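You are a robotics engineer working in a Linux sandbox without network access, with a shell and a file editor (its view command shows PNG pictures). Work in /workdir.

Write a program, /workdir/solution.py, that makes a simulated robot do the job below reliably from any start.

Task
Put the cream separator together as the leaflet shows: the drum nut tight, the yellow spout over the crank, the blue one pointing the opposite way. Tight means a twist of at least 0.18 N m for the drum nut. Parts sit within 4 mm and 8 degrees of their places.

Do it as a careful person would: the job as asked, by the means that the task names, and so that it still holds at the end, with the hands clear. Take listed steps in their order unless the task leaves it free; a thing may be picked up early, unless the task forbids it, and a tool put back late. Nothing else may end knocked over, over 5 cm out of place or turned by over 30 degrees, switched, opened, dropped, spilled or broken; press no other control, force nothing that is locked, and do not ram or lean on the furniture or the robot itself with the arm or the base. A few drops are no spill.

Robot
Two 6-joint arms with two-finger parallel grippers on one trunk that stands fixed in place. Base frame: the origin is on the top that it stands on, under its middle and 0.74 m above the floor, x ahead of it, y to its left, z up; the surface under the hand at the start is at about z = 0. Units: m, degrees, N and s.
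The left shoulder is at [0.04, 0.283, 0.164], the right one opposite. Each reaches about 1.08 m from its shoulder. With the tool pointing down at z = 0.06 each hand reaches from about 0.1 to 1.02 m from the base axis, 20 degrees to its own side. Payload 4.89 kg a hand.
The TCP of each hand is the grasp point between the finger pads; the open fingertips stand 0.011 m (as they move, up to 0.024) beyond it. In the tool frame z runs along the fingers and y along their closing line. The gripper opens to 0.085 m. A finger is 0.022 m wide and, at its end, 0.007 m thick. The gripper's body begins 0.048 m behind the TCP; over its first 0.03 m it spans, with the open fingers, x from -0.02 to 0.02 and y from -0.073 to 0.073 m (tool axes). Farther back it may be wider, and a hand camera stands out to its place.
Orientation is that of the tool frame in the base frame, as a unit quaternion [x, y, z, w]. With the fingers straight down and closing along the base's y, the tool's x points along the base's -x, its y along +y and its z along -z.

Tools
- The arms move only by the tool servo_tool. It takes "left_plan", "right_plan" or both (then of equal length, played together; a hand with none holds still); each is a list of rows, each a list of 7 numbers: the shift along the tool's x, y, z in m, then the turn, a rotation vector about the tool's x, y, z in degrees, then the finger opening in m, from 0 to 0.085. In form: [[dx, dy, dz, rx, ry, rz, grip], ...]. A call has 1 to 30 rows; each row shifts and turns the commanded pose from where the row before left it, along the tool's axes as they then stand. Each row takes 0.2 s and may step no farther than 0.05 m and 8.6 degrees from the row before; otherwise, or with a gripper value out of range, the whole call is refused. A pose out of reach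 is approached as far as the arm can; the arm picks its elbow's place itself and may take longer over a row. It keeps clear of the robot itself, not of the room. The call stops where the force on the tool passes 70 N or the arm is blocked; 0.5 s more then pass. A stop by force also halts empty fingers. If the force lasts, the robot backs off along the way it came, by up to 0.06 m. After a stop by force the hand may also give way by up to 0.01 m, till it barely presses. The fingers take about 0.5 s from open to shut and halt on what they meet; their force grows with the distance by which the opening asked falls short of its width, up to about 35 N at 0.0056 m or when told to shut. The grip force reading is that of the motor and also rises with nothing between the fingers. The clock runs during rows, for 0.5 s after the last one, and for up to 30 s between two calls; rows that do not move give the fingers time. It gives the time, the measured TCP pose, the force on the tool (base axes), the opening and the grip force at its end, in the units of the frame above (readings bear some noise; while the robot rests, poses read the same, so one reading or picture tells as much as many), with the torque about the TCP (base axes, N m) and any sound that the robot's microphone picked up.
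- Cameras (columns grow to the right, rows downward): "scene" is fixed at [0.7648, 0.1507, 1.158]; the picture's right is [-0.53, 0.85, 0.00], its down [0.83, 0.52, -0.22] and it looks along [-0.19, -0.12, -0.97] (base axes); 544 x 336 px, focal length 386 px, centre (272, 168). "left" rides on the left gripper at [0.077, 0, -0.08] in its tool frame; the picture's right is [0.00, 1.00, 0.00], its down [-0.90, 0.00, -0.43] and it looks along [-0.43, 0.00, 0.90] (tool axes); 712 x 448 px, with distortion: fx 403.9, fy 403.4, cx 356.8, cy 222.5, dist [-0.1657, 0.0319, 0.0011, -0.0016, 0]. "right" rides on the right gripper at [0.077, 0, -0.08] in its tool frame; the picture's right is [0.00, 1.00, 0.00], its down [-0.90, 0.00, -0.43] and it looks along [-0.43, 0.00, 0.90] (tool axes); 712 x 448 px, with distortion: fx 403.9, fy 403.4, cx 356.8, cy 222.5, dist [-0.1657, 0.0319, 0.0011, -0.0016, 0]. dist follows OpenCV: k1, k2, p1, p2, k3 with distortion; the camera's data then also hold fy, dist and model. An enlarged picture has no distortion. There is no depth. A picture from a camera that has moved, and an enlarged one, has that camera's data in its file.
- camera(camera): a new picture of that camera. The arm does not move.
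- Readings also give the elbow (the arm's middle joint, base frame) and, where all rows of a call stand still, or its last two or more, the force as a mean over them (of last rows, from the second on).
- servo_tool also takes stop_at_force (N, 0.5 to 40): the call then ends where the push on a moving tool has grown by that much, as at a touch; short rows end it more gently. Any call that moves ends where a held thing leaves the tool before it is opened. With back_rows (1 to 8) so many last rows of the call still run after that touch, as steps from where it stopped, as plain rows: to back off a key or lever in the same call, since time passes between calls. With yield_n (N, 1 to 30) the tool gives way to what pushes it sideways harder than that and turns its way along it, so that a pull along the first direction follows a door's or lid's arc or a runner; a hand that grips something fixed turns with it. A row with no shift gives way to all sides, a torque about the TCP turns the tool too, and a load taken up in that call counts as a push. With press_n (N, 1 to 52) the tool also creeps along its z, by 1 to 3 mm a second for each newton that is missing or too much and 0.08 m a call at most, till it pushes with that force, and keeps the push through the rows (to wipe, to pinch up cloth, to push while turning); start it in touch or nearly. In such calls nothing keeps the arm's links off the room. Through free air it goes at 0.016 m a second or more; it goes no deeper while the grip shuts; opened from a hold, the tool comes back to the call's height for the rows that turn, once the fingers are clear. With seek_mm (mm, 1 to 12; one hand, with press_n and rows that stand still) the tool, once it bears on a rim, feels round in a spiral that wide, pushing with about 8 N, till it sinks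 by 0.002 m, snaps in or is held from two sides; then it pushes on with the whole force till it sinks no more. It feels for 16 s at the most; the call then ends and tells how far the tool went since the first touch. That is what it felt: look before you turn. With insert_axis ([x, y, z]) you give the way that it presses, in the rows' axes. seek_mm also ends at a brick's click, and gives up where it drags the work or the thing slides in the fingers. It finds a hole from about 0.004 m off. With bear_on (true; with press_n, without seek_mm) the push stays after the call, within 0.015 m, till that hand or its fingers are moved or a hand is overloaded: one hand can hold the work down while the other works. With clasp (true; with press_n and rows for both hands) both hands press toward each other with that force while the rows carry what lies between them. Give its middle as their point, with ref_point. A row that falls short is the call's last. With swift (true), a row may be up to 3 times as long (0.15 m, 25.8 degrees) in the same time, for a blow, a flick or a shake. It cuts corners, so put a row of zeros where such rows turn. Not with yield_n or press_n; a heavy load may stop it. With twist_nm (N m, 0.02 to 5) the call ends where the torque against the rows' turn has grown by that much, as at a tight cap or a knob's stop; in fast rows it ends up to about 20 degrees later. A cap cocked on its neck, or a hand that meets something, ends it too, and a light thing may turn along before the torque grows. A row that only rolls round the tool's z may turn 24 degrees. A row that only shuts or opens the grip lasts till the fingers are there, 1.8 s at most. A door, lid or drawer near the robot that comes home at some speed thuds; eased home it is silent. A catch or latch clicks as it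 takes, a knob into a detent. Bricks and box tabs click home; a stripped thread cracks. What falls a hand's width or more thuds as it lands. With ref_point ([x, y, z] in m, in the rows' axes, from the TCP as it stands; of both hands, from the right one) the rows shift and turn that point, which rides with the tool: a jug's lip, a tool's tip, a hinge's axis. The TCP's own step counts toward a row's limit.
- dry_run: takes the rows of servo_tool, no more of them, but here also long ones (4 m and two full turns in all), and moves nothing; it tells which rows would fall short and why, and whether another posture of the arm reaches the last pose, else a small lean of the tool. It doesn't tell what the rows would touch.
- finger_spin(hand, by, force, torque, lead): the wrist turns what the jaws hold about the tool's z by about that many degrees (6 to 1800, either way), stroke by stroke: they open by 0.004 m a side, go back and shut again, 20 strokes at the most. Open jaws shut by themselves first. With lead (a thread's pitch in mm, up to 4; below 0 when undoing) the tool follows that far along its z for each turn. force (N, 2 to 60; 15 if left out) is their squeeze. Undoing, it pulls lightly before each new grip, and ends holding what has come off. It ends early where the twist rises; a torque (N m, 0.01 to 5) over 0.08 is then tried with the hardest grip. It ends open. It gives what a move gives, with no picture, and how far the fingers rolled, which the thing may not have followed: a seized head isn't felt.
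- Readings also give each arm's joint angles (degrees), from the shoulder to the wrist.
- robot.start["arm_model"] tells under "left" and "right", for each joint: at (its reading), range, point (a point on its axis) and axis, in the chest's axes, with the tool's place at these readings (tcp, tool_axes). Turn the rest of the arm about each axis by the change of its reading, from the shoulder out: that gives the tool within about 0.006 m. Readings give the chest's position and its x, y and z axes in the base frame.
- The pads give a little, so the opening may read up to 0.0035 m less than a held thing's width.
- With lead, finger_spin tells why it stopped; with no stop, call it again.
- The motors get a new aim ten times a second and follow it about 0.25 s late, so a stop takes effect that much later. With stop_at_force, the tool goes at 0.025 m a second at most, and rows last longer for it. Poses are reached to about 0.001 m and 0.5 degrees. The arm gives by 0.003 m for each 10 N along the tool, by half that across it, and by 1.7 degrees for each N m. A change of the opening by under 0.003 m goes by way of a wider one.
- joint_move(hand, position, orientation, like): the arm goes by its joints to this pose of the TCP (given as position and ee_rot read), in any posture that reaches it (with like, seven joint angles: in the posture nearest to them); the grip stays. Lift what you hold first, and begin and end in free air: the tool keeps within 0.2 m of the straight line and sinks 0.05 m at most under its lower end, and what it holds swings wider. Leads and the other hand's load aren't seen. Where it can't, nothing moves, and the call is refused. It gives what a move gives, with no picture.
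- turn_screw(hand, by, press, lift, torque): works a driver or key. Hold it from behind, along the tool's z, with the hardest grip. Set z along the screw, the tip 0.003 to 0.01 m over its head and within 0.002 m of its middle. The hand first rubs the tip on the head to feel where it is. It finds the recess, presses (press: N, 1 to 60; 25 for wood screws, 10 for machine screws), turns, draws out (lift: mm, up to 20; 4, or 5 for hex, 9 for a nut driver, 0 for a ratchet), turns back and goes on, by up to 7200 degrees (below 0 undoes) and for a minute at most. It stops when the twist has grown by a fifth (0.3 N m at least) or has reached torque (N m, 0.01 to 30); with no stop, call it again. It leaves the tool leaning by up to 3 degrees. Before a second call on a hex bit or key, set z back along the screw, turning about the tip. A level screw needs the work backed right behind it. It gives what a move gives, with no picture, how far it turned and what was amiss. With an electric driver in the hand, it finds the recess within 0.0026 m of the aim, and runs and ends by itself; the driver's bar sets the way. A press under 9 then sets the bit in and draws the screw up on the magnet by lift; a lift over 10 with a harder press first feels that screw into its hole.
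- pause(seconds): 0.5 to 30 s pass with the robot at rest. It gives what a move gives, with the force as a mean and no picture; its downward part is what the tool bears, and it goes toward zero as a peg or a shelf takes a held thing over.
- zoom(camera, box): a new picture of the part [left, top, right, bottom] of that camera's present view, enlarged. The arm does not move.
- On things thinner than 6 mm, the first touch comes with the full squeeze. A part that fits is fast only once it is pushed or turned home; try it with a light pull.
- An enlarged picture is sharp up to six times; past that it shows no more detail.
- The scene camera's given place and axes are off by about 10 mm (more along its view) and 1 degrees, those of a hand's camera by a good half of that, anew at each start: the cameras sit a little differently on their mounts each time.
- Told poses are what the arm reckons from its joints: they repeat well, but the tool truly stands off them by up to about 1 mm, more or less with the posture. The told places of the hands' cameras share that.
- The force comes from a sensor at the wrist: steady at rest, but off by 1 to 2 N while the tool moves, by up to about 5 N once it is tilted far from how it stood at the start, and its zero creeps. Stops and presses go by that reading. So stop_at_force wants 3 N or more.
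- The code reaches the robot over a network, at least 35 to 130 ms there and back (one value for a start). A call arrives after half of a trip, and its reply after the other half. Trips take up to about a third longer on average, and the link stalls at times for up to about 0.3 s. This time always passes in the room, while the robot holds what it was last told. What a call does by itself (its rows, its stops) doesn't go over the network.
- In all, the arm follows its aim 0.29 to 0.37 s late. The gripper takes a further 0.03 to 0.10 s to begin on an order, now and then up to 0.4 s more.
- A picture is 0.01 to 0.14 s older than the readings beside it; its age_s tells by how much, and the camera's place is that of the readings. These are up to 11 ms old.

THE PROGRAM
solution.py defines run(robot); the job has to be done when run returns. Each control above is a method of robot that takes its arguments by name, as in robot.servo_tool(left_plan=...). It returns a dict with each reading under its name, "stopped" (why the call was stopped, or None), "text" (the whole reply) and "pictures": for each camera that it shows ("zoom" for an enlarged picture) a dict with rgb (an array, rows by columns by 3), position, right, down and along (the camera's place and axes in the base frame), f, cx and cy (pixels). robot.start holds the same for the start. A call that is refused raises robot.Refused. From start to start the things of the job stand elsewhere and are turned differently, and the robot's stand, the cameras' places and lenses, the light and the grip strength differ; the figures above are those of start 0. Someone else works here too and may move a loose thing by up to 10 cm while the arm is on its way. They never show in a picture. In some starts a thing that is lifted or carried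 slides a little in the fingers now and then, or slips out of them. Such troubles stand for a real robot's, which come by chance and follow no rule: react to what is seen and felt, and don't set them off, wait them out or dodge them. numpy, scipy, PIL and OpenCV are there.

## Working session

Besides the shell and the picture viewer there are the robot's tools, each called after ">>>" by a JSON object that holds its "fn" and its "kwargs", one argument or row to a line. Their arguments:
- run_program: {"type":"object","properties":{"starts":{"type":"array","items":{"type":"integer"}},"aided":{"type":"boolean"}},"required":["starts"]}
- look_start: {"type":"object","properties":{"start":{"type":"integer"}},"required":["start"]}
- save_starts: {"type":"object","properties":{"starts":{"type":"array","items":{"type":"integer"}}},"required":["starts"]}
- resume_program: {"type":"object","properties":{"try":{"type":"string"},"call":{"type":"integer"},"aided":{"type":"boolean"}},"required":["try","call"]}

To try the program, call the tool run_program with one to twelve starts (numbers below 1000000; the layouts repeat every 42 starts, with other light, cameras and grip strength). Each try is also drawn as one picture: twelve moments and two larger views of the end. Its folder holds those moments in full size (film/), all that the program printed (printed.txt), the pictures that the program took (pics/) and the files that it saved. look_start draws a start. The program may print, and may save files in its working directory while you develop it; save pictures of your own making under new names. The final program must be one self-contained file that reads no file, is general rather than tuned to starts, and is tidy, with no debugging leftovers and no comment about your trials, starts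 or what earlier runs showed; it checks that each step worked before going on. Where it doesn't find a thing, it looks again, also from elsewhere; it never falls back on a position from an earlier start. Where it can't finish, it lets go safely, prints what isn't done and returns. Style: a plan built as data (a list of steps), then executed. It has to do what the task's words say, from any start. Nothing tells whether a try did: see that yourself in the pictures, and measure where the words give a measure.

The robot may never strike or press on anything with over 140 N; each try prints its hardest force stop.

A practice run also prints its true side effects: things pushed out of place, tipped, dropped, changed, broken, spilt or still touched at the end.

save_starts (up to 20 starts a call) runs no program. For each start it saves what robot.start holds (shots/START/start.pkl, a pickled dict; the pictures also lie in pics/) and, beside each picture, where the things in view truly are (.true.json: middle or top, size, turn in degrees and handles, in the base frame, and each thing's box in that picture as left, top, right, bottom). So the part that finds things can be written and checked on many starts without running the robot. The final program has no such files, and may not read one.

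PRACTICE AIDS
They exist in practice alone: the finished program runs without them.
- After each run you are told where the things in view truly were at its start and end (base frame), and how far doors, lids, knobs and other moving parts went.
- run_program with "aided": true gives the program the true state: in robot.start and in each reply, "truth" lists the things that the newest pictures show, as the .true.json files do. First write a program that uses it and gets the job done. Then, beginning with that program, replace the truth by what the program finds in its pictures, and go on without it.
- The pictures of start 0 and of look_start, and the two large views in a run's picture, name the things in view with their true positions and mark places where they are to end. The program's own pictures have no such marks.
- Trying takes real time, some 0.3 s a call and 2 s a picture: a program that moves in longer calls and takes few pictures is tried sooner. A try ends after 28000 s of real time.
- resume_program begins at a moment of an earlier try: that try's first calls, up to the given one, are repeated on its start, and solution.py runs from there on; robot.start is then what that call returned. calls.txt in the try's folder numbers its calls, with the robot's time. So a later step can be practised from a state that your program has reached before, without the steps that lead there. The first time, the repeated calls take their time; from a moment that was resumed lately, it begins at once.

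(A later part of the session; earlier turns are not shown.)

```bash
cd /workdir; cat dev/src/4_arm.py dev/src/5_grips.py
```

```text
# ---------------------------------------------------------------- the arm

WIDE_OPEN = 0.085
TOUCH = 5.0
HOVER = 0.06
CROSS_OVER = 0.22
SWEEP_HEIGHT = 0.105
FOREARM_RADIUS, UPPER_ARM_RADIUS = 0.05, 0.057


class Kinematics:
    """Closed-form kinematics of one arm with its elbow up; the right arm is the left one's mirror image."""

    def __init__(self, hand, model, chest):
        self.mirror = np.diag([1.0, 1.0 if hand == "left" else -1.0, 1.0, 1.0])
        points = carry(self.mirror, np.array(model["point"]) + chest)
        tcp = carry(self.mirror, np.array(model["tcp"]) + chest)
        across = heading(90 - model["at"][0])
        in_plane = lambda v: np.linalg.norm(v - across * (v @ across))
        self.base = points[0]
        self.upper, self.fore = in_plane(points[3] - points[1]), in_plane(points[4] - points[3])
        self.shoulder_side, self.elbow_side, self.wrist_side = ((points[[1, 3, 5]] - self.base) @ across)
        roll_axis = carry(self.mirror, model["axis"][5])
        self.wrist = abs((tcp - points[5]) @ roll_axis)
        self.tool = np.linalg.norm(np.cross(tcp - points[5], roll_axis))
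        self.limits = np.delete(np.array(model["range"]), 2, 0)

    def forward(self, q):
        """The tool's pose and the line of the arm's links, from the shoulder to the wrist."""
        across = heading(90 - q[0])
        lean = lambda degrees: heading(-q[0], 90 - degrees)
        elbow = self.base + self.upper * lean(q[1])
        bend = elbow + self.fore * lean(q[1] + q[2])
        roll_axis = lean(q[1] + q[2] - q[3] + 90)
        wrist = bend + self.wrist_side * across + self.wrist * roll_axis
        tool = frame(np.stack([roll_axis, across, np.cross(roll_axis, across)], 1), wrist)
        tool = tool @ turn(X, q[4] - 90) @ turn(Z, q[5]) @ DOWN @ shift(self.tool * Z)
        links = [self.base + self.shoulder_side * across, elbow + self.shoulder_side * across,
                 elbow + self.elbow_side * across, bend + self.elbow_side * across,
                 bend + self.wrist_side * across, wrist]
        return self.mirror @ tool @ self.mirror, carry(self.mirror, links)

    def solve(self, poses):
        """Joint angles for one or many poses; NaN where there are none well away from limits and singular postures."""
        dot = lambda a, b: (a * b).sum(-1)
        poses = self.mirror @ poses @ self.mirror
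        sideways, pointing = poses[..., :3, 0], poses[..., :3, 2]
        wrist = poses[..., :3, 3] - self.tool * pointing - self.base
        spread = np.maximum(np.hypot(wrist[..., 0], wrist[..., 1]), abs(self.wrist_side))
        pan = np.arctan2(wrist[..., 1], wrist[..., 0]) - np.arcsin(self.wrist_side / spread)
        ahead, across = (np.cos(angle)[..., None] * X + np.sin(angle)[..., None] * Y for angle in (pan, pan + np.pi / 2))
        roll = np.arccos(np.clip(-dot(pointing, across), -1, 1))
        roll_axis = unit(np.cross(pointing, across))
        bend = wrist - self.wrist * roll_axis
        cosine = (dot(bend, ahead) ** 2 + bend[..., 2] ** 2 - self.upper ** 2 - self.fore ** 2) / (2 * self.upper * self.fore)
        elbow = np.arccos(np.clip(cosine, -1, 1))
        lift = np.arctan2(dot(bend, ahead), bend[..., 2]) - np.arctan2(self.fore * np.sin(elbow), self.upper + self.fore * cosine)
        pitch, lowest = lift + elbow + np.arctan2(roll_axis[..., 2], dot(roll_axis, ahead)), np.radians(self.limits[3, 0])
        spin = np.arctan2(dot(sideways, np.cross(pointing, roll_axis)), -dot(sideways, roll_axis))
        q = np.degrees(np.stack([-pan, lift, elbow, (pitch - lowest) % (2 * np.pi) + lowest, roll, spin], -1))
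        sound = (spread > 1.5 * abs(self.wrist_side)) & (np.abs(cosine) < 0.975) & (np.abs(q[..., 4] - 90) < 76)
        sound &= ((q > self.limits[:, 0] + 4) & (q < self.limits[:, 1] - 4)).all(-1)
        return np.where(sound[..., None], q, np.nan)


def straight(a, b):
    return lambda share: between(a, b, share)


def paced(curve, pace=0.046, turn_pace=8.2):
    """Poses along a curve, no farther apart than the paces, with a gentle start and end."""
    ticks = np.linspace(0, 1, 25)
    poses = [curve(tick) for tick in ticks]
    steps = [inverse(a) @ b for a, b in zip(poses, poses[1:])]
    effort = np.cumsum([0] + [max(np.linalg.norm(step[:3, 3]) / pace, np.linalg.norm(rotation_vector(step)) / turn_pace)
                              for step in steps])
    if effort[-1] < 0.25:
        return poses[-1:]
    count = np.arange(1, int(effort[-1]) + 4)
    speed = np.minimum(np.minimum(count, count[::-1]), 3)
    return [curve(tick) for tick in np.interp(np.cumsum(speed) / speed.sum() * effort[-1], effort, ticks)]


def beads(corners, count=6):
    return np.vstack([np.linspace(a, b, count) for a, b in zip(corners, corners[1:])])


class Arm:
    """One arm with its gripper and camera. `load` is what it holds, posed in the tool's frame."""

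    def __init__(self, robot, hand, readings, bench):
        self.robot, self.hand, self.readings, self.bench = robot, hand, readings, bench
        self.side = 1 if hand == "left" else -1
        self.kinematics = Kinematics(hand, readings["arm_model"][hand], np.array(readings["chest position"]))
        self.lens, self.camera = readings["pictures"][hand], Camera()
        self.opening = self.spread = WIDE_OPEN
        self.load, self.least_gap = None, 0.0

    @property
    def pose(self):
        rotation = Rotation.from_quat(self.readings[f"{self.hand}_ee_rot"]).as_matrix()
        return frame(rotation, self.readings[f"{self.hand}_position"])

    @property
    def gap(self):
        return float(np.clip(self.readings[f"{self.hand}_finger_gap"], 0, WIDE_OPEN))

    def outline(self, gap, load):
        return np.vstack([gripper_shape(gap).skin, HOUSING.skin, *([load.skin] if load else [])])

    def room(self, pose, gap, load=None, but=None):
        """How far the hand, its load and the forearm stay from everything on the bench; -1 if out of reach."""
        joints = self.kinematics.solve(pose)
        if np.isnan(joints[0]) or self.side * pose[1, 3] < -CROSS_OVER:
            return -1.0
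        forearm = beads([*self.kinematics.forward(joints)[1][2:], carry(pose, -0.125 * Z)])
        return min(self.bench.clearance(carry(pose, self.outline(gap, load)), but),
                   self.bench.clearance(forearm, but, 2 * FOREARM_RADIUS) - FOREARM_RADIUS)

    def brushes(self, poses, leaflet, margin=0.0):
        """Whether the upper arm would meet the leaflet in any of these poses."""
        return leaflet.pose is not None and any(
            leaflet.distance(beads(self.kinematics.forward(joints)[1][:2], 24)).min() < UPPER_ARM_RADIUS + margin
            for joints in self.kinematics.solve(np.array(poses)) if not np.isnan(joints[0]))

    def fits(self, pose, gap, margin):
        return Pathfinder(self, gap, self.load).clear([pose], margin)

    def strain(self, poses):
        """How awkward poses are: wrist turned far, tool leaning, arm stretched, hand across the middle. NaN if out of reach."""
        _, _, elbow, _, roll, spin = self.kinematics.solve(poses).T
        lean = np.degrees(np.arccos(np.clip(-poses[:, 2, 2], -1, 1)))
        wrist = (spin / 120) ** 2 + ((roll - 90) / 65) ** 4 + (lean / 45) ** 2
        return 0.4 * wrist + (18 / elbow) ** 2 + np.maximum(0.0, -self.side * poses[:, 1, 3]) / 0.2

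    def call(self, control, **arguments):
        try:
            self.readings.update(getattr(self.robot, control)(**arguments))
        except self.robot.Refused as refusal:
            raise Setback(f"a move was refused: {refusal}") from None
        note("call", control, self.readings["stopped"], self.readings[f"{self.hand}_contact_force"]) if self.readings["stopped"] and "changed by as much" not in self.readings["stopped"] else 0  #DEV
        [note("TEXT", l) for l in self.readings["text"].split("\n") if not l.startswith(("left", "right", "chest", "time_s", "stopped", "fingers rolled", "strokes"))]  #DEV
        if self.load and self.gap < self.least_gap:
            name, self.load = self.load.name, None
            raise Setback(f"the {name} left the fingers")
        return self.readings["stopped"]

    def follow(self, poses, **options):
        """Moves through the poses, one row each; gives the reason if it was stopped."""
        steps = [inverse(a) @ b for a, b in zip([self.pose, *poses], poses)]
        rows = [[*step[:3, 3].tolist(), *rotation_vector(step).tolist(), self.opening] for step in steps]
        for first in range(0, len(rows), 30):
            if stopped := self.call("servo_tool", **{f"{self.hand}_plan": rows[first:first + 30]}, **options):
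                return stopped
        return None

    def run_along(self, curves, pace=0.046):
        poses = [pose for curve in curves if not np.allclose(curve(0), curve(1)) for pose in paced(curve, pace)]
        if stopped := self.follow(poses + [curves[-1](1)] * 2):
            raise Setback(f"the {self.hand} arm was stopped: {stopped}")

    def move(self, goal, pace=0.025):
        self.run_along([straight(self.pose, goal)], pace)

    def feel(self, goal, force=TOUCH, slow_at=()):
        """Goes straight toward a goal until it touches something, slowly at these distances (m) before it."""
        start, poses = self.pose, []
        left = length = max(np.linalg.norm(goal[:3, 3] - start[:3, 3]), 1e-6)
        while left > 0:
            left -= 1.5 * MM if any(-3 * MM < left - spot < 7 * MM for spot in slow_at) else 5 * MM
            poses.append(between(start, goal, min(1.0, 1 - left / length)))
        return self.follow(poses + poses[-1:] * 2, stop_at_force=force)

    def travel(self, goal, opening=None):
        """Goes to a goal over everything in between, opening the fingers to a new width on the way."""
        gap = self.gap if opening is None else max(self.gap, opening)
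        if not (legs := Pathfinder(self, gap, self.load).route(self.pose, goal)):
            raise Setback(f"the {self.hand} arm has no clear way")
        self.opening = self.opening if opening is None else opening
        self.run_along(legs)

    def escape(self, goal):
        """From a posture that no route leads out of: feels its way up, then goes to a goal by its joints."""
        self.feel(shift(max(0.0, 0.4 - self.pose[2, 3]) * Z) @ self.pose)
        self.call("joint_move", hand=self.hand, position=goal[:3, 3].tolist(),
                  orientation=Rotation.from_matrix(goal[:3, :3]).as_quat().tolist(),
                  like=np.insert(self.kinematics.solve(goal), 2, 0.0).tolist())

    def withdraw(self):
        self.move(self.pose @ shift(-HOVER * Z), pace=0.02)

    def set_fingers(self, opening):
        self.opening = opening
        self.call("servo_tool", **{f"{self.hand}_plan": [[0, 0, 0, 0, 0, 0, opening]]})

    def grip(self, part, width):
        self.spread = self.opening
        self.set_fingers(0.0)
        if abs(self.gap - width) > min(3 * MM, 0.6 * width):
            raise Setback(f"the fingers closed to {self.gap / MM:.0f} mm on the {part.name}")
        self.load, self.least_gap = part.at(inverse(self.pose) @ part.pose), max(self.gap - 5 * MM, self.gap / 2)

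    def let_go(self):
        self.load = None
        self.set_fingers(self.spread)

    def snap(self, region):
        picture = self.robot.zoom(camera=self.hand, box=[int(edge) for edge in region])["pictures"]["zoom"]
        return View(picture, self.camera, self.pose[:3, 3], self.gap)

    def look(self, points, margin):
        """An enlarged picture of these points and a margin around them."""
        size, (k1, k2) = np.array(self.lens["rgb"].shape[1::-1]), self.lens["dist"][:2]
        local = carry(inverse(self.pose @ self.camera.mount), points)
        depth = np.maximum(local[:, 2:], 0.03)
        rays = np.vstack([(local[:, :2] + sign * margin) / depth for sign in (-1, 1)])
        spread = (rays ** 2).sum(1, keepdims=True)
        pixels = rays * (1 + k1 * spread + k2 * spread ** 2) * self.lens["f"] + [self.lens["cx"], self.lens["cy"]]
        low, high = np.clip(pixels.min(0), 0, size), np.clip(pixels.max(0), 0, size)
        span = size * max(((high - low) / size).max(), 1 / 4)
        corner = np.clip((low + high - span) / 2, 0, size - span)
        return self.snap([*corner, *(corner + span)])

    def viewpoint(self, target, yaw, distance, slant):
        """The upright tool pose whose camera sees a target from a distance, slanting from the vertical."""
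        pose = turn(Z, yaw) @ DOWN
        eye = target + distance * heading(yaw + 180, 90 - slant)
        return shift(eye - carry(pose, self.camera.mount[:3, 3])) @ pose


@dataclass
class Pathfinder:
    """Finds clear ways for an arm with a certain opening and load; `but` is a thing that won't be in the way."""
    arm: Arm
    gap: float
    load: Thing = None
    but: Thing = None
    mind_leaflet: bool = True

    def room(self, pose):
        return self.arm.room(pose, self.gap, self.load, self.but)

    def clear(self, poses, margin):
        return (all(self.room(pose) > margin for pose in poses)
                and not (self.mind_leaflet and self.arm.brushes(poses, self.arm.bench.leaflet)))

    def margin_at(self, pose):
        return np.clip(self.room(pose) - 2 * MM, -4 * MM, 6 * MM)

    def swing(self, a, b):
        kinematics = self.arm.kinematics
        first, last = kinematics.solve(a), kinematics.solve(b)
        return lambda share: kinematics.forward(first + share * (last - first))[0]

    def ways_out(self, pose, floor, open_margin):
        """Ways from a pose into the open, each as a corner at or beside it and the poses straight above that."""
        margin, outline = self.margin_at(pose), self.arm.outline(self.gap, self.load)
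        directions = [-pose[:3, 2], *(heading(azimuth, 20) for azimuth in range(0, 360, 45))]
        for aside in [0 * Z] + [length * direction for length in (0.05, 0.11) for direction in directions]:
            corner = shift(aside) @ pose
            if self.clear(paced(straight(pose, corner), 0.015), margin):
                column = (shift(rise * Z) @ corner for rise in np.arange(0, 0.6 - corner[2, 3], 0.025))
                column = [above for above in takewhile(lambda above: self.clear([above], margin), column)
                          if carry(above, outline)[:, 2].min() > floor and self.room(above) > open_margin]
                if column:
                    yield corner, column

    def route(self, start, goal):
        """The legs of the lowest clear way to a goal: up, a swing of the joints, down. None if there is none."""
        far = np.linalg.norm((goal - start)[:2, 3]) > 0.05
        floor, margin = (SWEEP_HEIGHT, 0.022) if far else (-1.0, min(self.margin_at(start), self.margin_at(goal)))
        simplest = lambda ways: list(islice(ways, 1))
        highest = lambda ways: sorted(ways, key=lambda way: -way[1][-1][2, 3])[:4]
        for select in (simplest, highest):
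            outs, ins = (select(self.ways_out(pose, floor, margin)) for pose in (start, goal))
            for (first, rise), (last, descent) in product(outs, ins):
                for level in np.arange(min(rise[0][2, 3], descent[0][2, 3]), max(rise[-1][2, 3], descent[-1][2, 3]) + 0.02, 0.04):
                    up, over = (min(column, key=lambda pose: abs(pose[2, 3] - level)) for column in (rise, descent))
                    if self.clear(paced(self.swing(up, over), 0.02, 6), margin):
                        return [straight(start, first), straight(first, up), self.swing(up, over),
                                straight(over, last), straight(last, goal)]
        return None
# ---------------------------------------------------------------- choosing a hand and a grip

STEEPEST_PICK = 58
LIFT = 0.04
REGRIP, MAKE_WAY, LAST_RESORT = 1.5, 0.7, 10.0


@dataclass(frozen=True)
class Hold:
    """Where the pads meet a part (mm), how wide it is there and how far the fingertips reach past that point."""
    point: tuple
    width: float
    bite: float
    play: float = 8
    bearings: tuple = (0,)
    penalty: float = 0.0

    @property
    def opening(self):
        return (self.width + 2 * self.play) * MM

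    def grip(self, bearing, lean):
        """The tool's pose in the part's frame."""
        reach = self.bite * MM - fingertip(self.width * MM)
        return shift(np.array(self.point) * MM) @ turn(Z, bearing) @ turn(Y, lean) @ DOWN @ shift(reach * Z)


HOLDS = {
    "drum base": [Hold((0, 0, 54), 14, 14, play=11)],
    "disc": [Hold((0, 0, 2.5), 48, 3.5)],
    "hood": [Hold((0, 0, 14), 58, 7)],
    "nut": [Hold((0, 0, 7), 27.6, 5)],
    "spout": [Hold((70, 0, 25.5), 22, 7), Hold((70, 0, 25.5), 22, 7, bearings=(180,), penalty=1.5)],
    "chamber": [Hold((0, 0, 33), 46.8, 5.5, play=6), Hold((0, 54, 47), 4.8, 9, penalty=1.0)],
    "float": [Hold((0, 0, 21), 14, 6.5)],
    "bowl": [Hold((0, 67.8, 53), 4.4, 9, play=10)],
    "crank": [Hold((38, 0, 44.5), 18, 7, play=7, bearings=tuple(range(0, 360, 30)))],
}


@dataclass(eq=False)
class Move:
    """A way to carry a part from one pose to another; `grip` is the tool's pose in the part's frame."""
    cost: float = np.inf
    arm: Arm = None
    hold: Hold = None
    grip: np.ndarray = None
    source: np.ndarray = None
    goal: np.ndarray = None
    poses: list = None          # those that the tool goes through
    final: bool = True

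    def __lt__(self, other):
        return self.cost < other.cost

    def resembles(self, other):
        return self.arm is other.arm and self.hold is other.hold and angle_between(self.grip[:3, 2], other.grip[:3, 2]) < 15


def alike(part, pose):
    """The (penalty, pose) pairs that amount to the same for this part."""
    return [(0.0, pose @ turn(Z, yaw)) for yaw in (range(0, 360, 10) if is_round(part) else [0])]


def ranked(arm, places, grip, steepest=180):
    """The (penalty, pose) places that an arm can reach with a grip, the easiest first."""
    tools = np.array([pose for _, pose in places]).reshape(-1, 4, 4) @ grip
    upright = np.flatnonzero(tools[:, 2, 2] <= -np.cos(np.radians(steepest)))
    costs = [(places[i][0] + strain, places[i][1]) for i, strain in zip(upright, arm.strain(tools[upright])) if strain < np.inf]
    return sorted(costs, key=lambda place: place[0])


def as_it_lies(part):
    return [frame(part.pose[:3, :3])]


def stages_for(part):
    """The attitudes in which a part may be put down on its way, the last one first."""
    if part.kind == "crank":
        return PROPPED, as_it_lies(part)
    return (UPRIGHT,) if tilt_of(part.pose) < 45 else (UPRIGHT, tipped(90), as_it_lies(part))


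class Planner:
    """Chooses moves for one part, and shies away from grips that have failed on it more than once."""

    def __init__(self, arms, bench, part):
        self.arms, self.bench, self.part = arms, bench, part
        self.chosen, self.failed = [], []

    def blame(self):
        """Notes that the last move chosen has failed."""
        self.chosen, self.failed = [], self.failed + self.chosen

    def roomiest(self, arm, hold, places, grip, way_in=0.0):
        """The best of these ranked places that leaves the hand room to come, close, open and go."""
        best, shut = (np.inf, None), hold.width * MM
        for cost, pose in places:
            tool, outside = pose @ grip, pose @ shift(way_in * Z) @ grip
            states = [(tool @ shift(-back * Z), hold.opening) for back in (0, HOVER / 2, HOVER)] + [(tool, shut)]
            states += [(outside, shut), (outside @ shift(-0.05 * Z), shut)] * (way_in > 0)
            if cost < best[0] and all(arm.room(*state, but=self.part) > 0.3 * MM for state in states):
                cost += 1 - np.clip(arm.room(shift(0.012 * Z) @ tool, hold.opening, but=self.part) / 0.012, 0, 1)
                cost += MAKE_WAY * arm.brushes([tool, outside], self.bench.leaflet, 5 * MM)
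                best = min(best, (cost, pose), key=lambda place: place[0])
        return best

    def candidates(self, sources, goals, most_lean):
        """Moves that are within reach, costed as if nothing were in the way, each with its ranked sources and goals."""
        for hold, lean in product(HOLDS[self.part.kind], range(-170, 181, 10)):
            for bearing in hold.bearings if abs(lean) <= most_lean else ():
                grip = hold.grip(bearing, lean)
                for arm in self.arms:
                    if (picks := ranked(arm, sources, grip, STEEPEST_PICK)) and (places := ranked(arm, goals, grip)):
                        move = Move(picks[0][0] + places[0][0], arm, hold, grip)
                        move.cost += hold.penalty + 0.4 * abs(np.sin(np.radians(2 * lean)))
                        move.cost += 0.7 * sum(map(move.resembles, self.failed[1:]))
                        yield move, picks, places

    def work_out(self, move, picks, places, way_in):
        """A candidate with its source, goal and true cost, for each depth of its grip that there is room for."""
        arm, hold = move.arm, move.hold
        for shallower in np.arange(0, min(hold.bite, 7), 2)[::-1]:
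            grip = move.grip @ shift(-shallower * MM * Z)
            if self.part.shape.distance(carry(grip, arm.outline((hold.width + 4) * MM, None))).min() <= 0:
                break
            setting, goal = self.roomiest(arm, hold, places, grip, way_in)
            taking, source = self.roomiest(arm, hold, picks if goal is not None else [], grip)
            if source is None:
                break
            cost = move.cost + taking - picks[0][0] + setting - places[0][0] + shallower / hold.bite
            yield Move(cost, arm, hold, grip, source, goal)

    def rehearse(self, move, way_in):
        """Notes the poses that a move goes through; tells whether there is a way from its one end to the other."""
        ends = [move.source @ move.grip, move.goal @ move.grip]
        finder = Pathfinder(move.arm, move.hold.width * MM, self.part.at(inverse(move.grip)), self.part, mind_leaflet=False)
        arrival = move.goal @ shift(way_in * Z) @ move.grip if way_in else shift(LIFT * Z) @ ends[1]
        legs = finder.route(shift(LIFT * Z) @ ends[0], arrival)
        move.poses = ends + [end @ shift(-HOVER * Z) for end in ends] + [pose for leg in legs or () for pose in paced(leg)]
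        return bool(legs)

    def choose(self, sources, goals, step=None):
        """The best single move from one of the sources to one of the goals, which may be the seats of a step."""
        most_lean, way_in = (step.most_lean, step.start * MM) if step else (180, 0.0)
        queue, blocked = sorted(self.candidates(sources, goals, most_lean), key=lambda entry: entry[0]), []
        while queue:
            move, picks, places = heappop(queue)
            if any(map(move.resembles, blocked)):
                continue
            if move.source is None:
                for worked_out in self.work_out(move, picks, places, way_in):
                    heappush(queue, (worked_out, picks, places))
            elif self.rehearse(move, way_in):
                return move
            else:
                blocked.append(move)
        return Move()

    def next_move(self, goals, stages=(), step=None):
        """The first move of the easiest way to a goal, which may lead over places where the part is put down and
        taken anew. Its cost is that of the whole way."""
        best = self.choose(alike(self.part, self.part.pose), goals, step)
        places = self.bench.free_places(self.part, stages[0]) if stages and best.cost > 2 * REGRIP else []
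        for _ in range(3):
            onward = self.choose(places, goals, step)
            if onward.cost + 2 * REGRIP >= best.cost:
                break
            first = self.next_move(alike(self.part, onward.source), stages[1:])
            first.cost, first.final = first.cost + onward.cost + REGRIP, False
            best = min(best, first)
            places = [place for place in places if place[1] is not onward.source and best.cost > onward.cost + 3.5 * REGRIP]
        return best

    def decide(self, goals, stages, step=None):
        move = self.next_move(goals, stages, step)
        if not move.arm:
            raise Setback(f"no hand can get hold of the {self.part.name}")
        note("move", self.part.name, move.final, move.arm.hand, round(move.cost, 2), "d", move.grip[:3, 2].round(2), "to", desc(move.goal))  #DEV
        self.chosen = [move]
        return move
```

```bash
cd /workdir; sed -n 1,330p dev/src/6_job.py
```

```text
# ---------------------------------------------------------------- the plan

ANY_TURN = tuple(range(0, 360, 10))


@dataclass(frozen=True)
class Step:
    """One thing to do. A part goes in along its own axis; distances are in mm before its seat."""
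    action: str
    part: str = ""
    on: str = ""                # the part that carries it
    seat: tuple = (0, 0, 0)     # in the frame of that part
    start: float = 0            # from here it is aimed and goes in straight
    entry: float = 0            # here it can first touch
    release: float = 0          # here it is let go, if the fingers can't follow it all the way
    slack: float = 3.2          # it may stop this much earlier
    force: float = TOUCH
    search: float = 1.5         # this far aside its seat is felt for
    attitude: tuple = (0, 0)    # its turns about the stand's y and then its own z
    turns: tuple = ANY_TURN     # the turns in which it fits, the leaflet's first
    most_lean: float = 50       # of the fingers against its axis
    joint: str = "plain"

    @property
    def shape(self):
        return next(shape for kind, shape in SHAPES.items() if kind in self.part)

    def __str__(self):
        return f"{self.action.replace('_', ' ')} {self.part}".strip()


CRANK = Step("fit", "crank", "shaft", (53, 0, 58.2), 45, 17.5, slack=5.5, force=7, search=3, attitude=(90, 180),
             turns=(0, 90, -90), most_lean=180)
PLAN = [
    Step("survey"),
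    Step("make_room"),
    Step("fit", "drum base", "stand", (0, 0, 99.5), 45, 14, most_lean=0, joint="square"),
    *[Step("fit", f"disc {n + 1}", "drum base", (0, 0, 24 + 4.7 * n), 95 - 5 * n, 43.5 - 5 * n, release=2.5)
      for n in range(4)],
    Step("fit", "hood", "drum base", (0, 0, 24.5), 95, 20),
    Step("fit", "nut", "drum base", (0, 0, 68.5), 40, 12.5, release=12, slack=2.5, most_lean=0, joint="thread"),
    Step("fit", "blue spout", "stand", (0, 0, 100), 95, 6, attitude=(0, 180), turns=(0,)),
    Step("lay_ready", "crank"),
    Step("fit", "yellow spout", "blue spout", (0, 0, 32.2), 65, 6, turns=(0,)),
    Step("fit", "chamber", "yellow spout", (0, 0, 32.2), 45, 6),
    Step("fit", "float", "chamber", (0, 0, 25), 50, 14, release=2.5),
    Step("fit", "bowl", "chamber", (0, 0, 50.4), 35, 6),
    CRANK,
    Step("inspect"),
]
CLOSING = [Step("empty_hands"), Step("put_leaflet_back"), Step("stand_clear")]
FITS = [step for step in PLAN if step.action == "fit"]

SEARCH_ORDER = ("bowl", "spout", "chamber", "hood", "drum base", "disc", "float", "crank", "nut")
SURVEY_BOXES, WHOLE_PICTURE = ([0, 0, 440, 277], [272, 0, 712, 277]), [0, 0, 712, 448]
THREAD_PITCH, NUT_TORQUE = 2.0, 0.28
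LEAFLET_THICKNESS = 3 * MM
MOST_ATTEMPTS = 9


# ---------------------------------------------------------------- finding things

class Scout:
    """Both arms as bearers of cameras. One of them, `arm`, works at a time while the other is parked."""

    def __init__(self, robot):
        self.bench, readings = Bench(), dict(robot.start)
        self.arms = [Arm(robot, hand, readings, self.bench) for hand in HANDS]
        self.parts = {step.part: Thing(step.part, step.shape) for step in FITS}
        self.bench.loose = list(self.parts.values())
        self.stand = Thing("stand", SHAPES["stand"])
        self.leaflet_home, self.tower_lost = None, False

    def park(self, arm, drawn_back=False):
        """Out to the side if the leaflet leaves room for that, else drawn back with the camera toward the leaflet."""
        place, leaflet = shift([0.45, 0.52 * arm.side, 0.40]) @ DOWN, self.bench.leaflet
        if drawn_back or leaflet.pose is None or arm.brushes([place], leaflet, 0.01):
            place = shift([0.28, 0.28 * arm.side, 0.42]) @ turn(Z, -90 * arm.side) @ DOWN
        if np.linalg.norm((arm.pose - place)[:3, 3]) > 0.02:
            try:
                arm.travel(place, WIDE_OPEN)
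            except Setback:
                arm.escape(place)

    def stand_clear(self, _=None):
        for arm in sorted(self.arms, key=lambda arm: arm is not self.arm):
            self.park(arm, drawn_back=True)

    def use(self, arm):
        self.park(self.arms[1 - self.arms.index(arm)])
        self.arm = arm
        return arm

    def overview(self, arm, aside=0.0):
        views = []
        for ahead in (0.40, 0.61):
            poses = (shift([x, (0.25 + aside) * arm.side, 0.39]) @ DOWN for x in np.arange(ahead, 0.3, -0.02))
            if (pose := next((pose for pose in poses if arm.fits(pose, WIDE_OPEN, 0.03)), None)) is not None:
                self.use(arm).travel(pose, WIDE_OPEN)
                views += [arm.snap(region) for region in SURVEY_BOXES]
        return views

    def look_round(self, arm, target, points, margin, distance=0.235):
        """Pictures of points around a target, from three sides."""
        for yaw, slant in ((-80, 38), (0, 22), (80, 32)):
            poses = (arm.viewpoint(target, yaw * arm.side, distance + more, slant) for more in np.arange(0, 0.2, 0.03))
            if (pose := next((pose for pose in poses if arm.fits(pose, WIDE_OPEN, 0.025)), None)) is not None:
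                self.use(arm).travel(pose, WIDE_OPEN)
                yield arm.look(points, margin)

    def find_stand(self, arm):
        """Finds the stand with one hand's camera and calibrates that camera on it; gives the pictures."""
        for aside in (0.0, -0.08, 0.06):
            views = self.overview(arm, aside)
            guesses = [self.stand.at(shift([x, y, BOARD_TOP])) for x in (0.42, 0.54, 0.66) for y in (-0.12, 0, 0.12)]
            self.stand.pose = best_of(guesses, views, 0.06, 4 * MM).pose
            self.bench.tower = [self.stand]
            views += self.look_round(arm, carry(self.stand.pose, 0.1 * Z), self.stand.skin, 0.025)
            score = calibrate(arm.camera, self.stand, [view for view in views if view.shows(self.stand.middle)])
            note("calibrated", arm.hand, round(score, 2), self.stand)  #DEV
            if score > 0.45:
                return views
        raise Setback("the stand is nowhere to be seen")

    def orient_stand(self, views):
        """The square spindle gives the stand's turn up to a quarter, the crank shaft tells which quarter."""
        def evidence(kind, yaw):
            ratio, shown = likeness(Thing(kind, SHAPES[kind], self.stand.pose @ turn(Z, yaw)), views, [self.stand])
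            return (ratio - FAINT) * shown

        square_yaw = max(range(0, 90, 3), key=lambda yaw: evidence("spindle", yaw))
        yaws = [square_yaw + quarter + more for quarter in range(0, 360, 90) for more in range(-4, 5)]
        note("quarters", np.array([max(evidence("shaft", yaw) for yaw in yaws[k:k + 9]) for k in range(0, 36, 9)]))  #DEV
        self.stand.pose = self.stand.pose @ turn(Z, max(yaws, key=lambda yaw: evidence("shaft", yaw)))
        self.bench.tower += [Thing(kind, SHAPES[kind], self.stand.pose) for kind in ("spindle", "shaft")]
        fit(self.bench.tower, views, self.stand.pose, (0.05, 0.05, 2), (0.5, 0.5, 0.2), reaches=(1, 0.7, 0.4))

    def find_leaflet(self):
        """Draws both arms back and looks for the leaflet from there, then from higher up."""
        self.stand_clear()
        for rise in (0.0, 0.06, 0.12):
            for arm in self.arms if rise else ():
                arm.move(shift(0.06 * Z) @ arm.pose @ turn(Z, -8 * arm.side))
            if self.bench.find_leaflet([arm.snap(WHOLE_PICTURE) for arm in self.arms]):
                return True
        return False

    def survey(self, _):
        right, left = (self.find_stand(arm) for arm in self.arms[::-1])
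        self.orient_stand([view for view in right + left if view.shows(self.stand.middle)])
        if self.find_leaflet():
            self.leaflet_home = self.bench.leaflet.pose
        views = right[:4] + left[:4]
        self.bench.find_board(views)
        note("stand", self.stand, "board", self.bench.board)  #DEV
        for part in sorted(self.parts.values(), key=lambda part: SEARCH_ORDER.index(part.kind)):
            if self.bench.search(part, views) and part.kind == "disc" and part.pose[2, 3] > BOARD_TOP + PEG_LIFT / 2:
                self.bench.fixtures.append(Thing("peg", PEG, shift([*part.pose[:2, 3], BOARD_TOP])))

    def refind_tower(self):
        """Looks for the separator anew, and moves what is known of it to where it is."""
        tower = self.bench.tower
        top = [thing for thing in tower if thing.shape.radius > 0.06][-1]
        views = [view for arm in self.arms for view in self.overview(arm)]
        displacement = scan(top, views, 0.12, 3 * MM)[1].pose @ inverse(top.pose)
        for thing in tower:
            thing.pose = displacement @ thing.pose
        views = list(self.look_round(self.arm, top.middle, np.vstack([top.skin, self.stand.skin]), 0.02))
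        self.bench.line_up_tower(views)
        if top is self.stand:
            self.bench.tower = [self.stand]
            self.orient_stand(views)
            self.bench.tower += tower[3:]
        self.tower_lost = False

    def look_for(self, part, seat_of):
        """Looks for a part from one place after another: near where it was last known, then everywhere."""
        def on_table(**where):
            return any(self.bench.search(part, views, fallen=fallen, **where) for fallen in (False, True))

        def on_tower():
            skin = part.at(seat_of()).skin
            around = list(self.look_round(self.arm, skin.mean(0), skin, 0.04))
            self.bench.line_up_tower(around)
            return self.bench.search_tower(part, seat_of(), around)

        hint, part.hint, views = part.hint, None, []
        near_tower = hint is not None and hint[2] > 0.06 and np.linalg.norm((hint - self.stand.middle)[:2]) < 0.15
        if near_tower and on_tower():
            return
        if hint is not None:
            spot = np.array([*hint[:2], 0.03])
            arm = self.arm if self.arm.side * spot[1] > -0.1 else self.arms[int(spot[1] < 0)]
            for view in self.look_round(arm, spot, spot[None], 0.14, distance=0.33):
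                views.append(view)
                if len(views) > 1 and on_table(near=spot, reach=0.13):
                    return
        for aside in (0.0, 0.1, -0.12):
            views += [view for arm in self.arms for view in self.overview(arm, aside)]
            if on_table() or not aside and not near_tower and on_tower():
                return
        raise Setback(f"the {part.name} is nowhere to be seen")

    def confirm(self, part, views):
        """Refits a loose part, which the last of the pictures has to show about where it was."""
        others = self.bench.things(but=part)
        guess = scan(part, views[-1:], 6 * MM, 1 * MM, others)[1]
        self.bench.polish(guess, views, others)
        note("glance", part.name, round(likeness(guess, views[-1:], others)[0], 2), delta(part.pose, guess.pose))  #DEV
        if likeness(guess, views[-1:], others)[0] < (SURE if np.linalg.norm(guess.middle - part.middle) > 1.5 * MM else FAINT):
            raise Setback(f"the {part.name} is not where it was")
        part.pose = guess.pose

    def refit_load(self, view):
        """Finds how the load now sits in the fingers; gives it in the base frame."""
        arm, others = self.arm, self.bench.things()
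        expected, trials = arm.load.at(arm.pose @ arm.load.pose), []
        pads = arm.pose @ shift(0.012 * Z)
        for slide, angles in ((2, [0]), (12, range(-36, 37, 3))):
            guess = best_of([expected.turned(pads[:3, 1], angle, pads[:3, 3]) for angle in angles], [view], slide * MM,
                            1 * MM, others, axes=(pads[:3, 0], pads[:3, 2]))
            fit([guess], [view], pads, (1.5, 4, 1.5), (1.5, 1.5, 1), others, reaches=(2, 1.5, 1, 0.6, 0.4))
            trials.append((likeness(guess, [view], others)[0] - 0.05 * len(trials), guess))
            if trials[-1][0] > 0.55:
                break
        score, held = max(trials, key=lambda trial: trial[0])
        note("load", held.name, np.array([t[0] for t in trials]), delta(arm.load.pose, inverse(arm.pose) @ held.pose, tool=True))  #DEV
        if score < 0.2:
            raise Setback(f"the {held.name} doesn't show as it should in the fingers")
        arm.load.pose = inverse(arm.pose) @ held.pose
        return held

    def refit_tower(self, view, carrier, part):
        """Lines the separator up with a picture: all of it, then the part that is to carry the next one."""
        tower = self.bench.tower
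        before = carrier.pose  #DEV
        centre = np.array([*self.stand.pose[:2, 3], carrier.middle[2]])
        touch_up(tower, view, centre, (0.05, 0.05, 0.15), 1.2, 0.4, [part], (2.5, 1.5, 0.8, 0.4))
        if carrier in self.parts.values():
            touch_up([carrier], view, carrier.pose[:3, 3], (0.4, 0.4, 0.1), 0.4, 0.2, [*tower, part], (1, 0.6, 0.4))
        seen = np.array([likeness(thing, [view], [*tower, part]) for thing in tower])
        note("tower", carrier.name, seen[tower.index(carrier)], "all %.2f of %.2f" % (seen[:, 0] @ seen[:, 1] / (seen[:, 1].sum() + 1e-6), seen[:, 1].sum()), delta(before, carrier.pose))  #DEV
        self.tower_lost = seen[:, 1].sum() > 0.3 and seen[:, 0] @ seen[:, 1] < FAINT * seen[:, 1].sum()
        if self.tower_lost:
            raise Setback("the separator is not where it was")


# ---------------------------------------------------------------- doing the job

class Job(Scout):
    """The actions of the plan."""

    def __init__(self, robot):
        super().__init__(robot)
        self.nut_tight = False

    # ------------------------------------------------------------ the leaflet

    def slide_leaflet(self, place):
        """Pinches the leaflet's top edge and slides it to a place."""
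        leaflet = self.bench.leaflet
        for _ in range(5):
            off = inverse(place) @ leaflet.pose
            if np.linalg.norm(off[:3, 3]) < 0.02 and np.linalg.norm(rotation_vector(off)) < 4:
                return
            self.stand_clear()
            arm = self.arm = self.arms[int(leaflet.pose[1, 3] + place[1, 3] > 0)]
            grip = LEAFLET_LEAN @ shift([-LEAFLET_THICKNESS / 2, 0.07 * arm.side, 0.299]) @ turn(Z, -90 * arm.side) @ DOWN
            try:
                arm.travel(leaflet.pose @ grip @ shift(-HOVER * Z), 0.06)
                if arm.feel(leaflet.pose @ grip):
                    raise Setback("the fingers met something on their way to the leaflet")
                arm.grip(leaflet, LEAFLET_THICKNESS)
                arm.move(place @ grip, pace=0.012)
            except Setback as setback:
                print(f"Setback: {setback}.")
                note("SETBACK", setback)  #DEV
            if arm.load:
                leaflet.pose = arm.pose @ arm.load.pose
            arm.let_go()
            arm.withdraw()
            if not self.find_leaflet():
                raise Setback("the leaflet is nowhere to be seen")
        raise Setback("the leaflet could not be moved")

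    def make_room(self, _):
        """Slides the leaflet to the middle, between the upper arms."""
        if self.leaflet_home is not None:
            self.slide_leaflet(self.bench.place_for_leaflet(0.0))

    def make_way(self, arm, poses):
        """Slides the leaflet aside if the upper arm would brush it in any of these poses."""
        leaflet = self.bench.leaflet
        if arm.brushes(poses, leaflet, 5 * MM):
            for aside in (0.0, 0.04, 0.08, 0.12):
                place = self.bench.place_for_leaflet(-arm.side * aside)
                if not arm.brushes(poses, leaflet.at(place), 0.02):
                    break
            self.slide_leaflet(place)

    def put_leaflet_back(self, _):
        if self.leaflet_home is not None:
            self.slide_leaflet(self.leaflet_home)

    # ------------------------------------------------------------ taking and putting down

    def take(self, part, move):
        """Goes to a part, looking twice on the way, and grips it."""
        self.make_way(move.arm, move.poses)
        arm, part.pose = self.use(move.arm), move.source
        arm.travel(part.pose @ move.grip @ shift(-HOVER * Z), move.hold.opening)
        views = [arm.look(part.skin, 0.015)]
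        self.confirm(part, views)
        arm.move(part.pose @ move.grip @ shift(-(HOVER - 0.015) * Z))
        if arm.feel(part.pose @ move.grip, slow_at=(0,)):
            raise Setback(f"the fingers met something on their way to the {part.name}")
        self.confirm(part, views + [arm.look(part.skin, 0.01)])
        if np.linalg.norm((part.pose @ move.grip - arm.pose)[:3, 3]) > 0.7 * MM:
            arm.feel(part.pose @ move.grip, slow_at=(0,))
        arm.grip(part, move.hold.width * MM)
        note("gripped", part.name, round(arm.gap * 1000, 1))  #DEV
        part.pose = None

    def lift(self):
        self.arm.move(shift(LIFT * Z) @ self.arm.pose, pace=0.015)

    def release(self, part):
        part.pose = self.arm.pose @ self.arm.load.pose
        self.arm.let_go()
```

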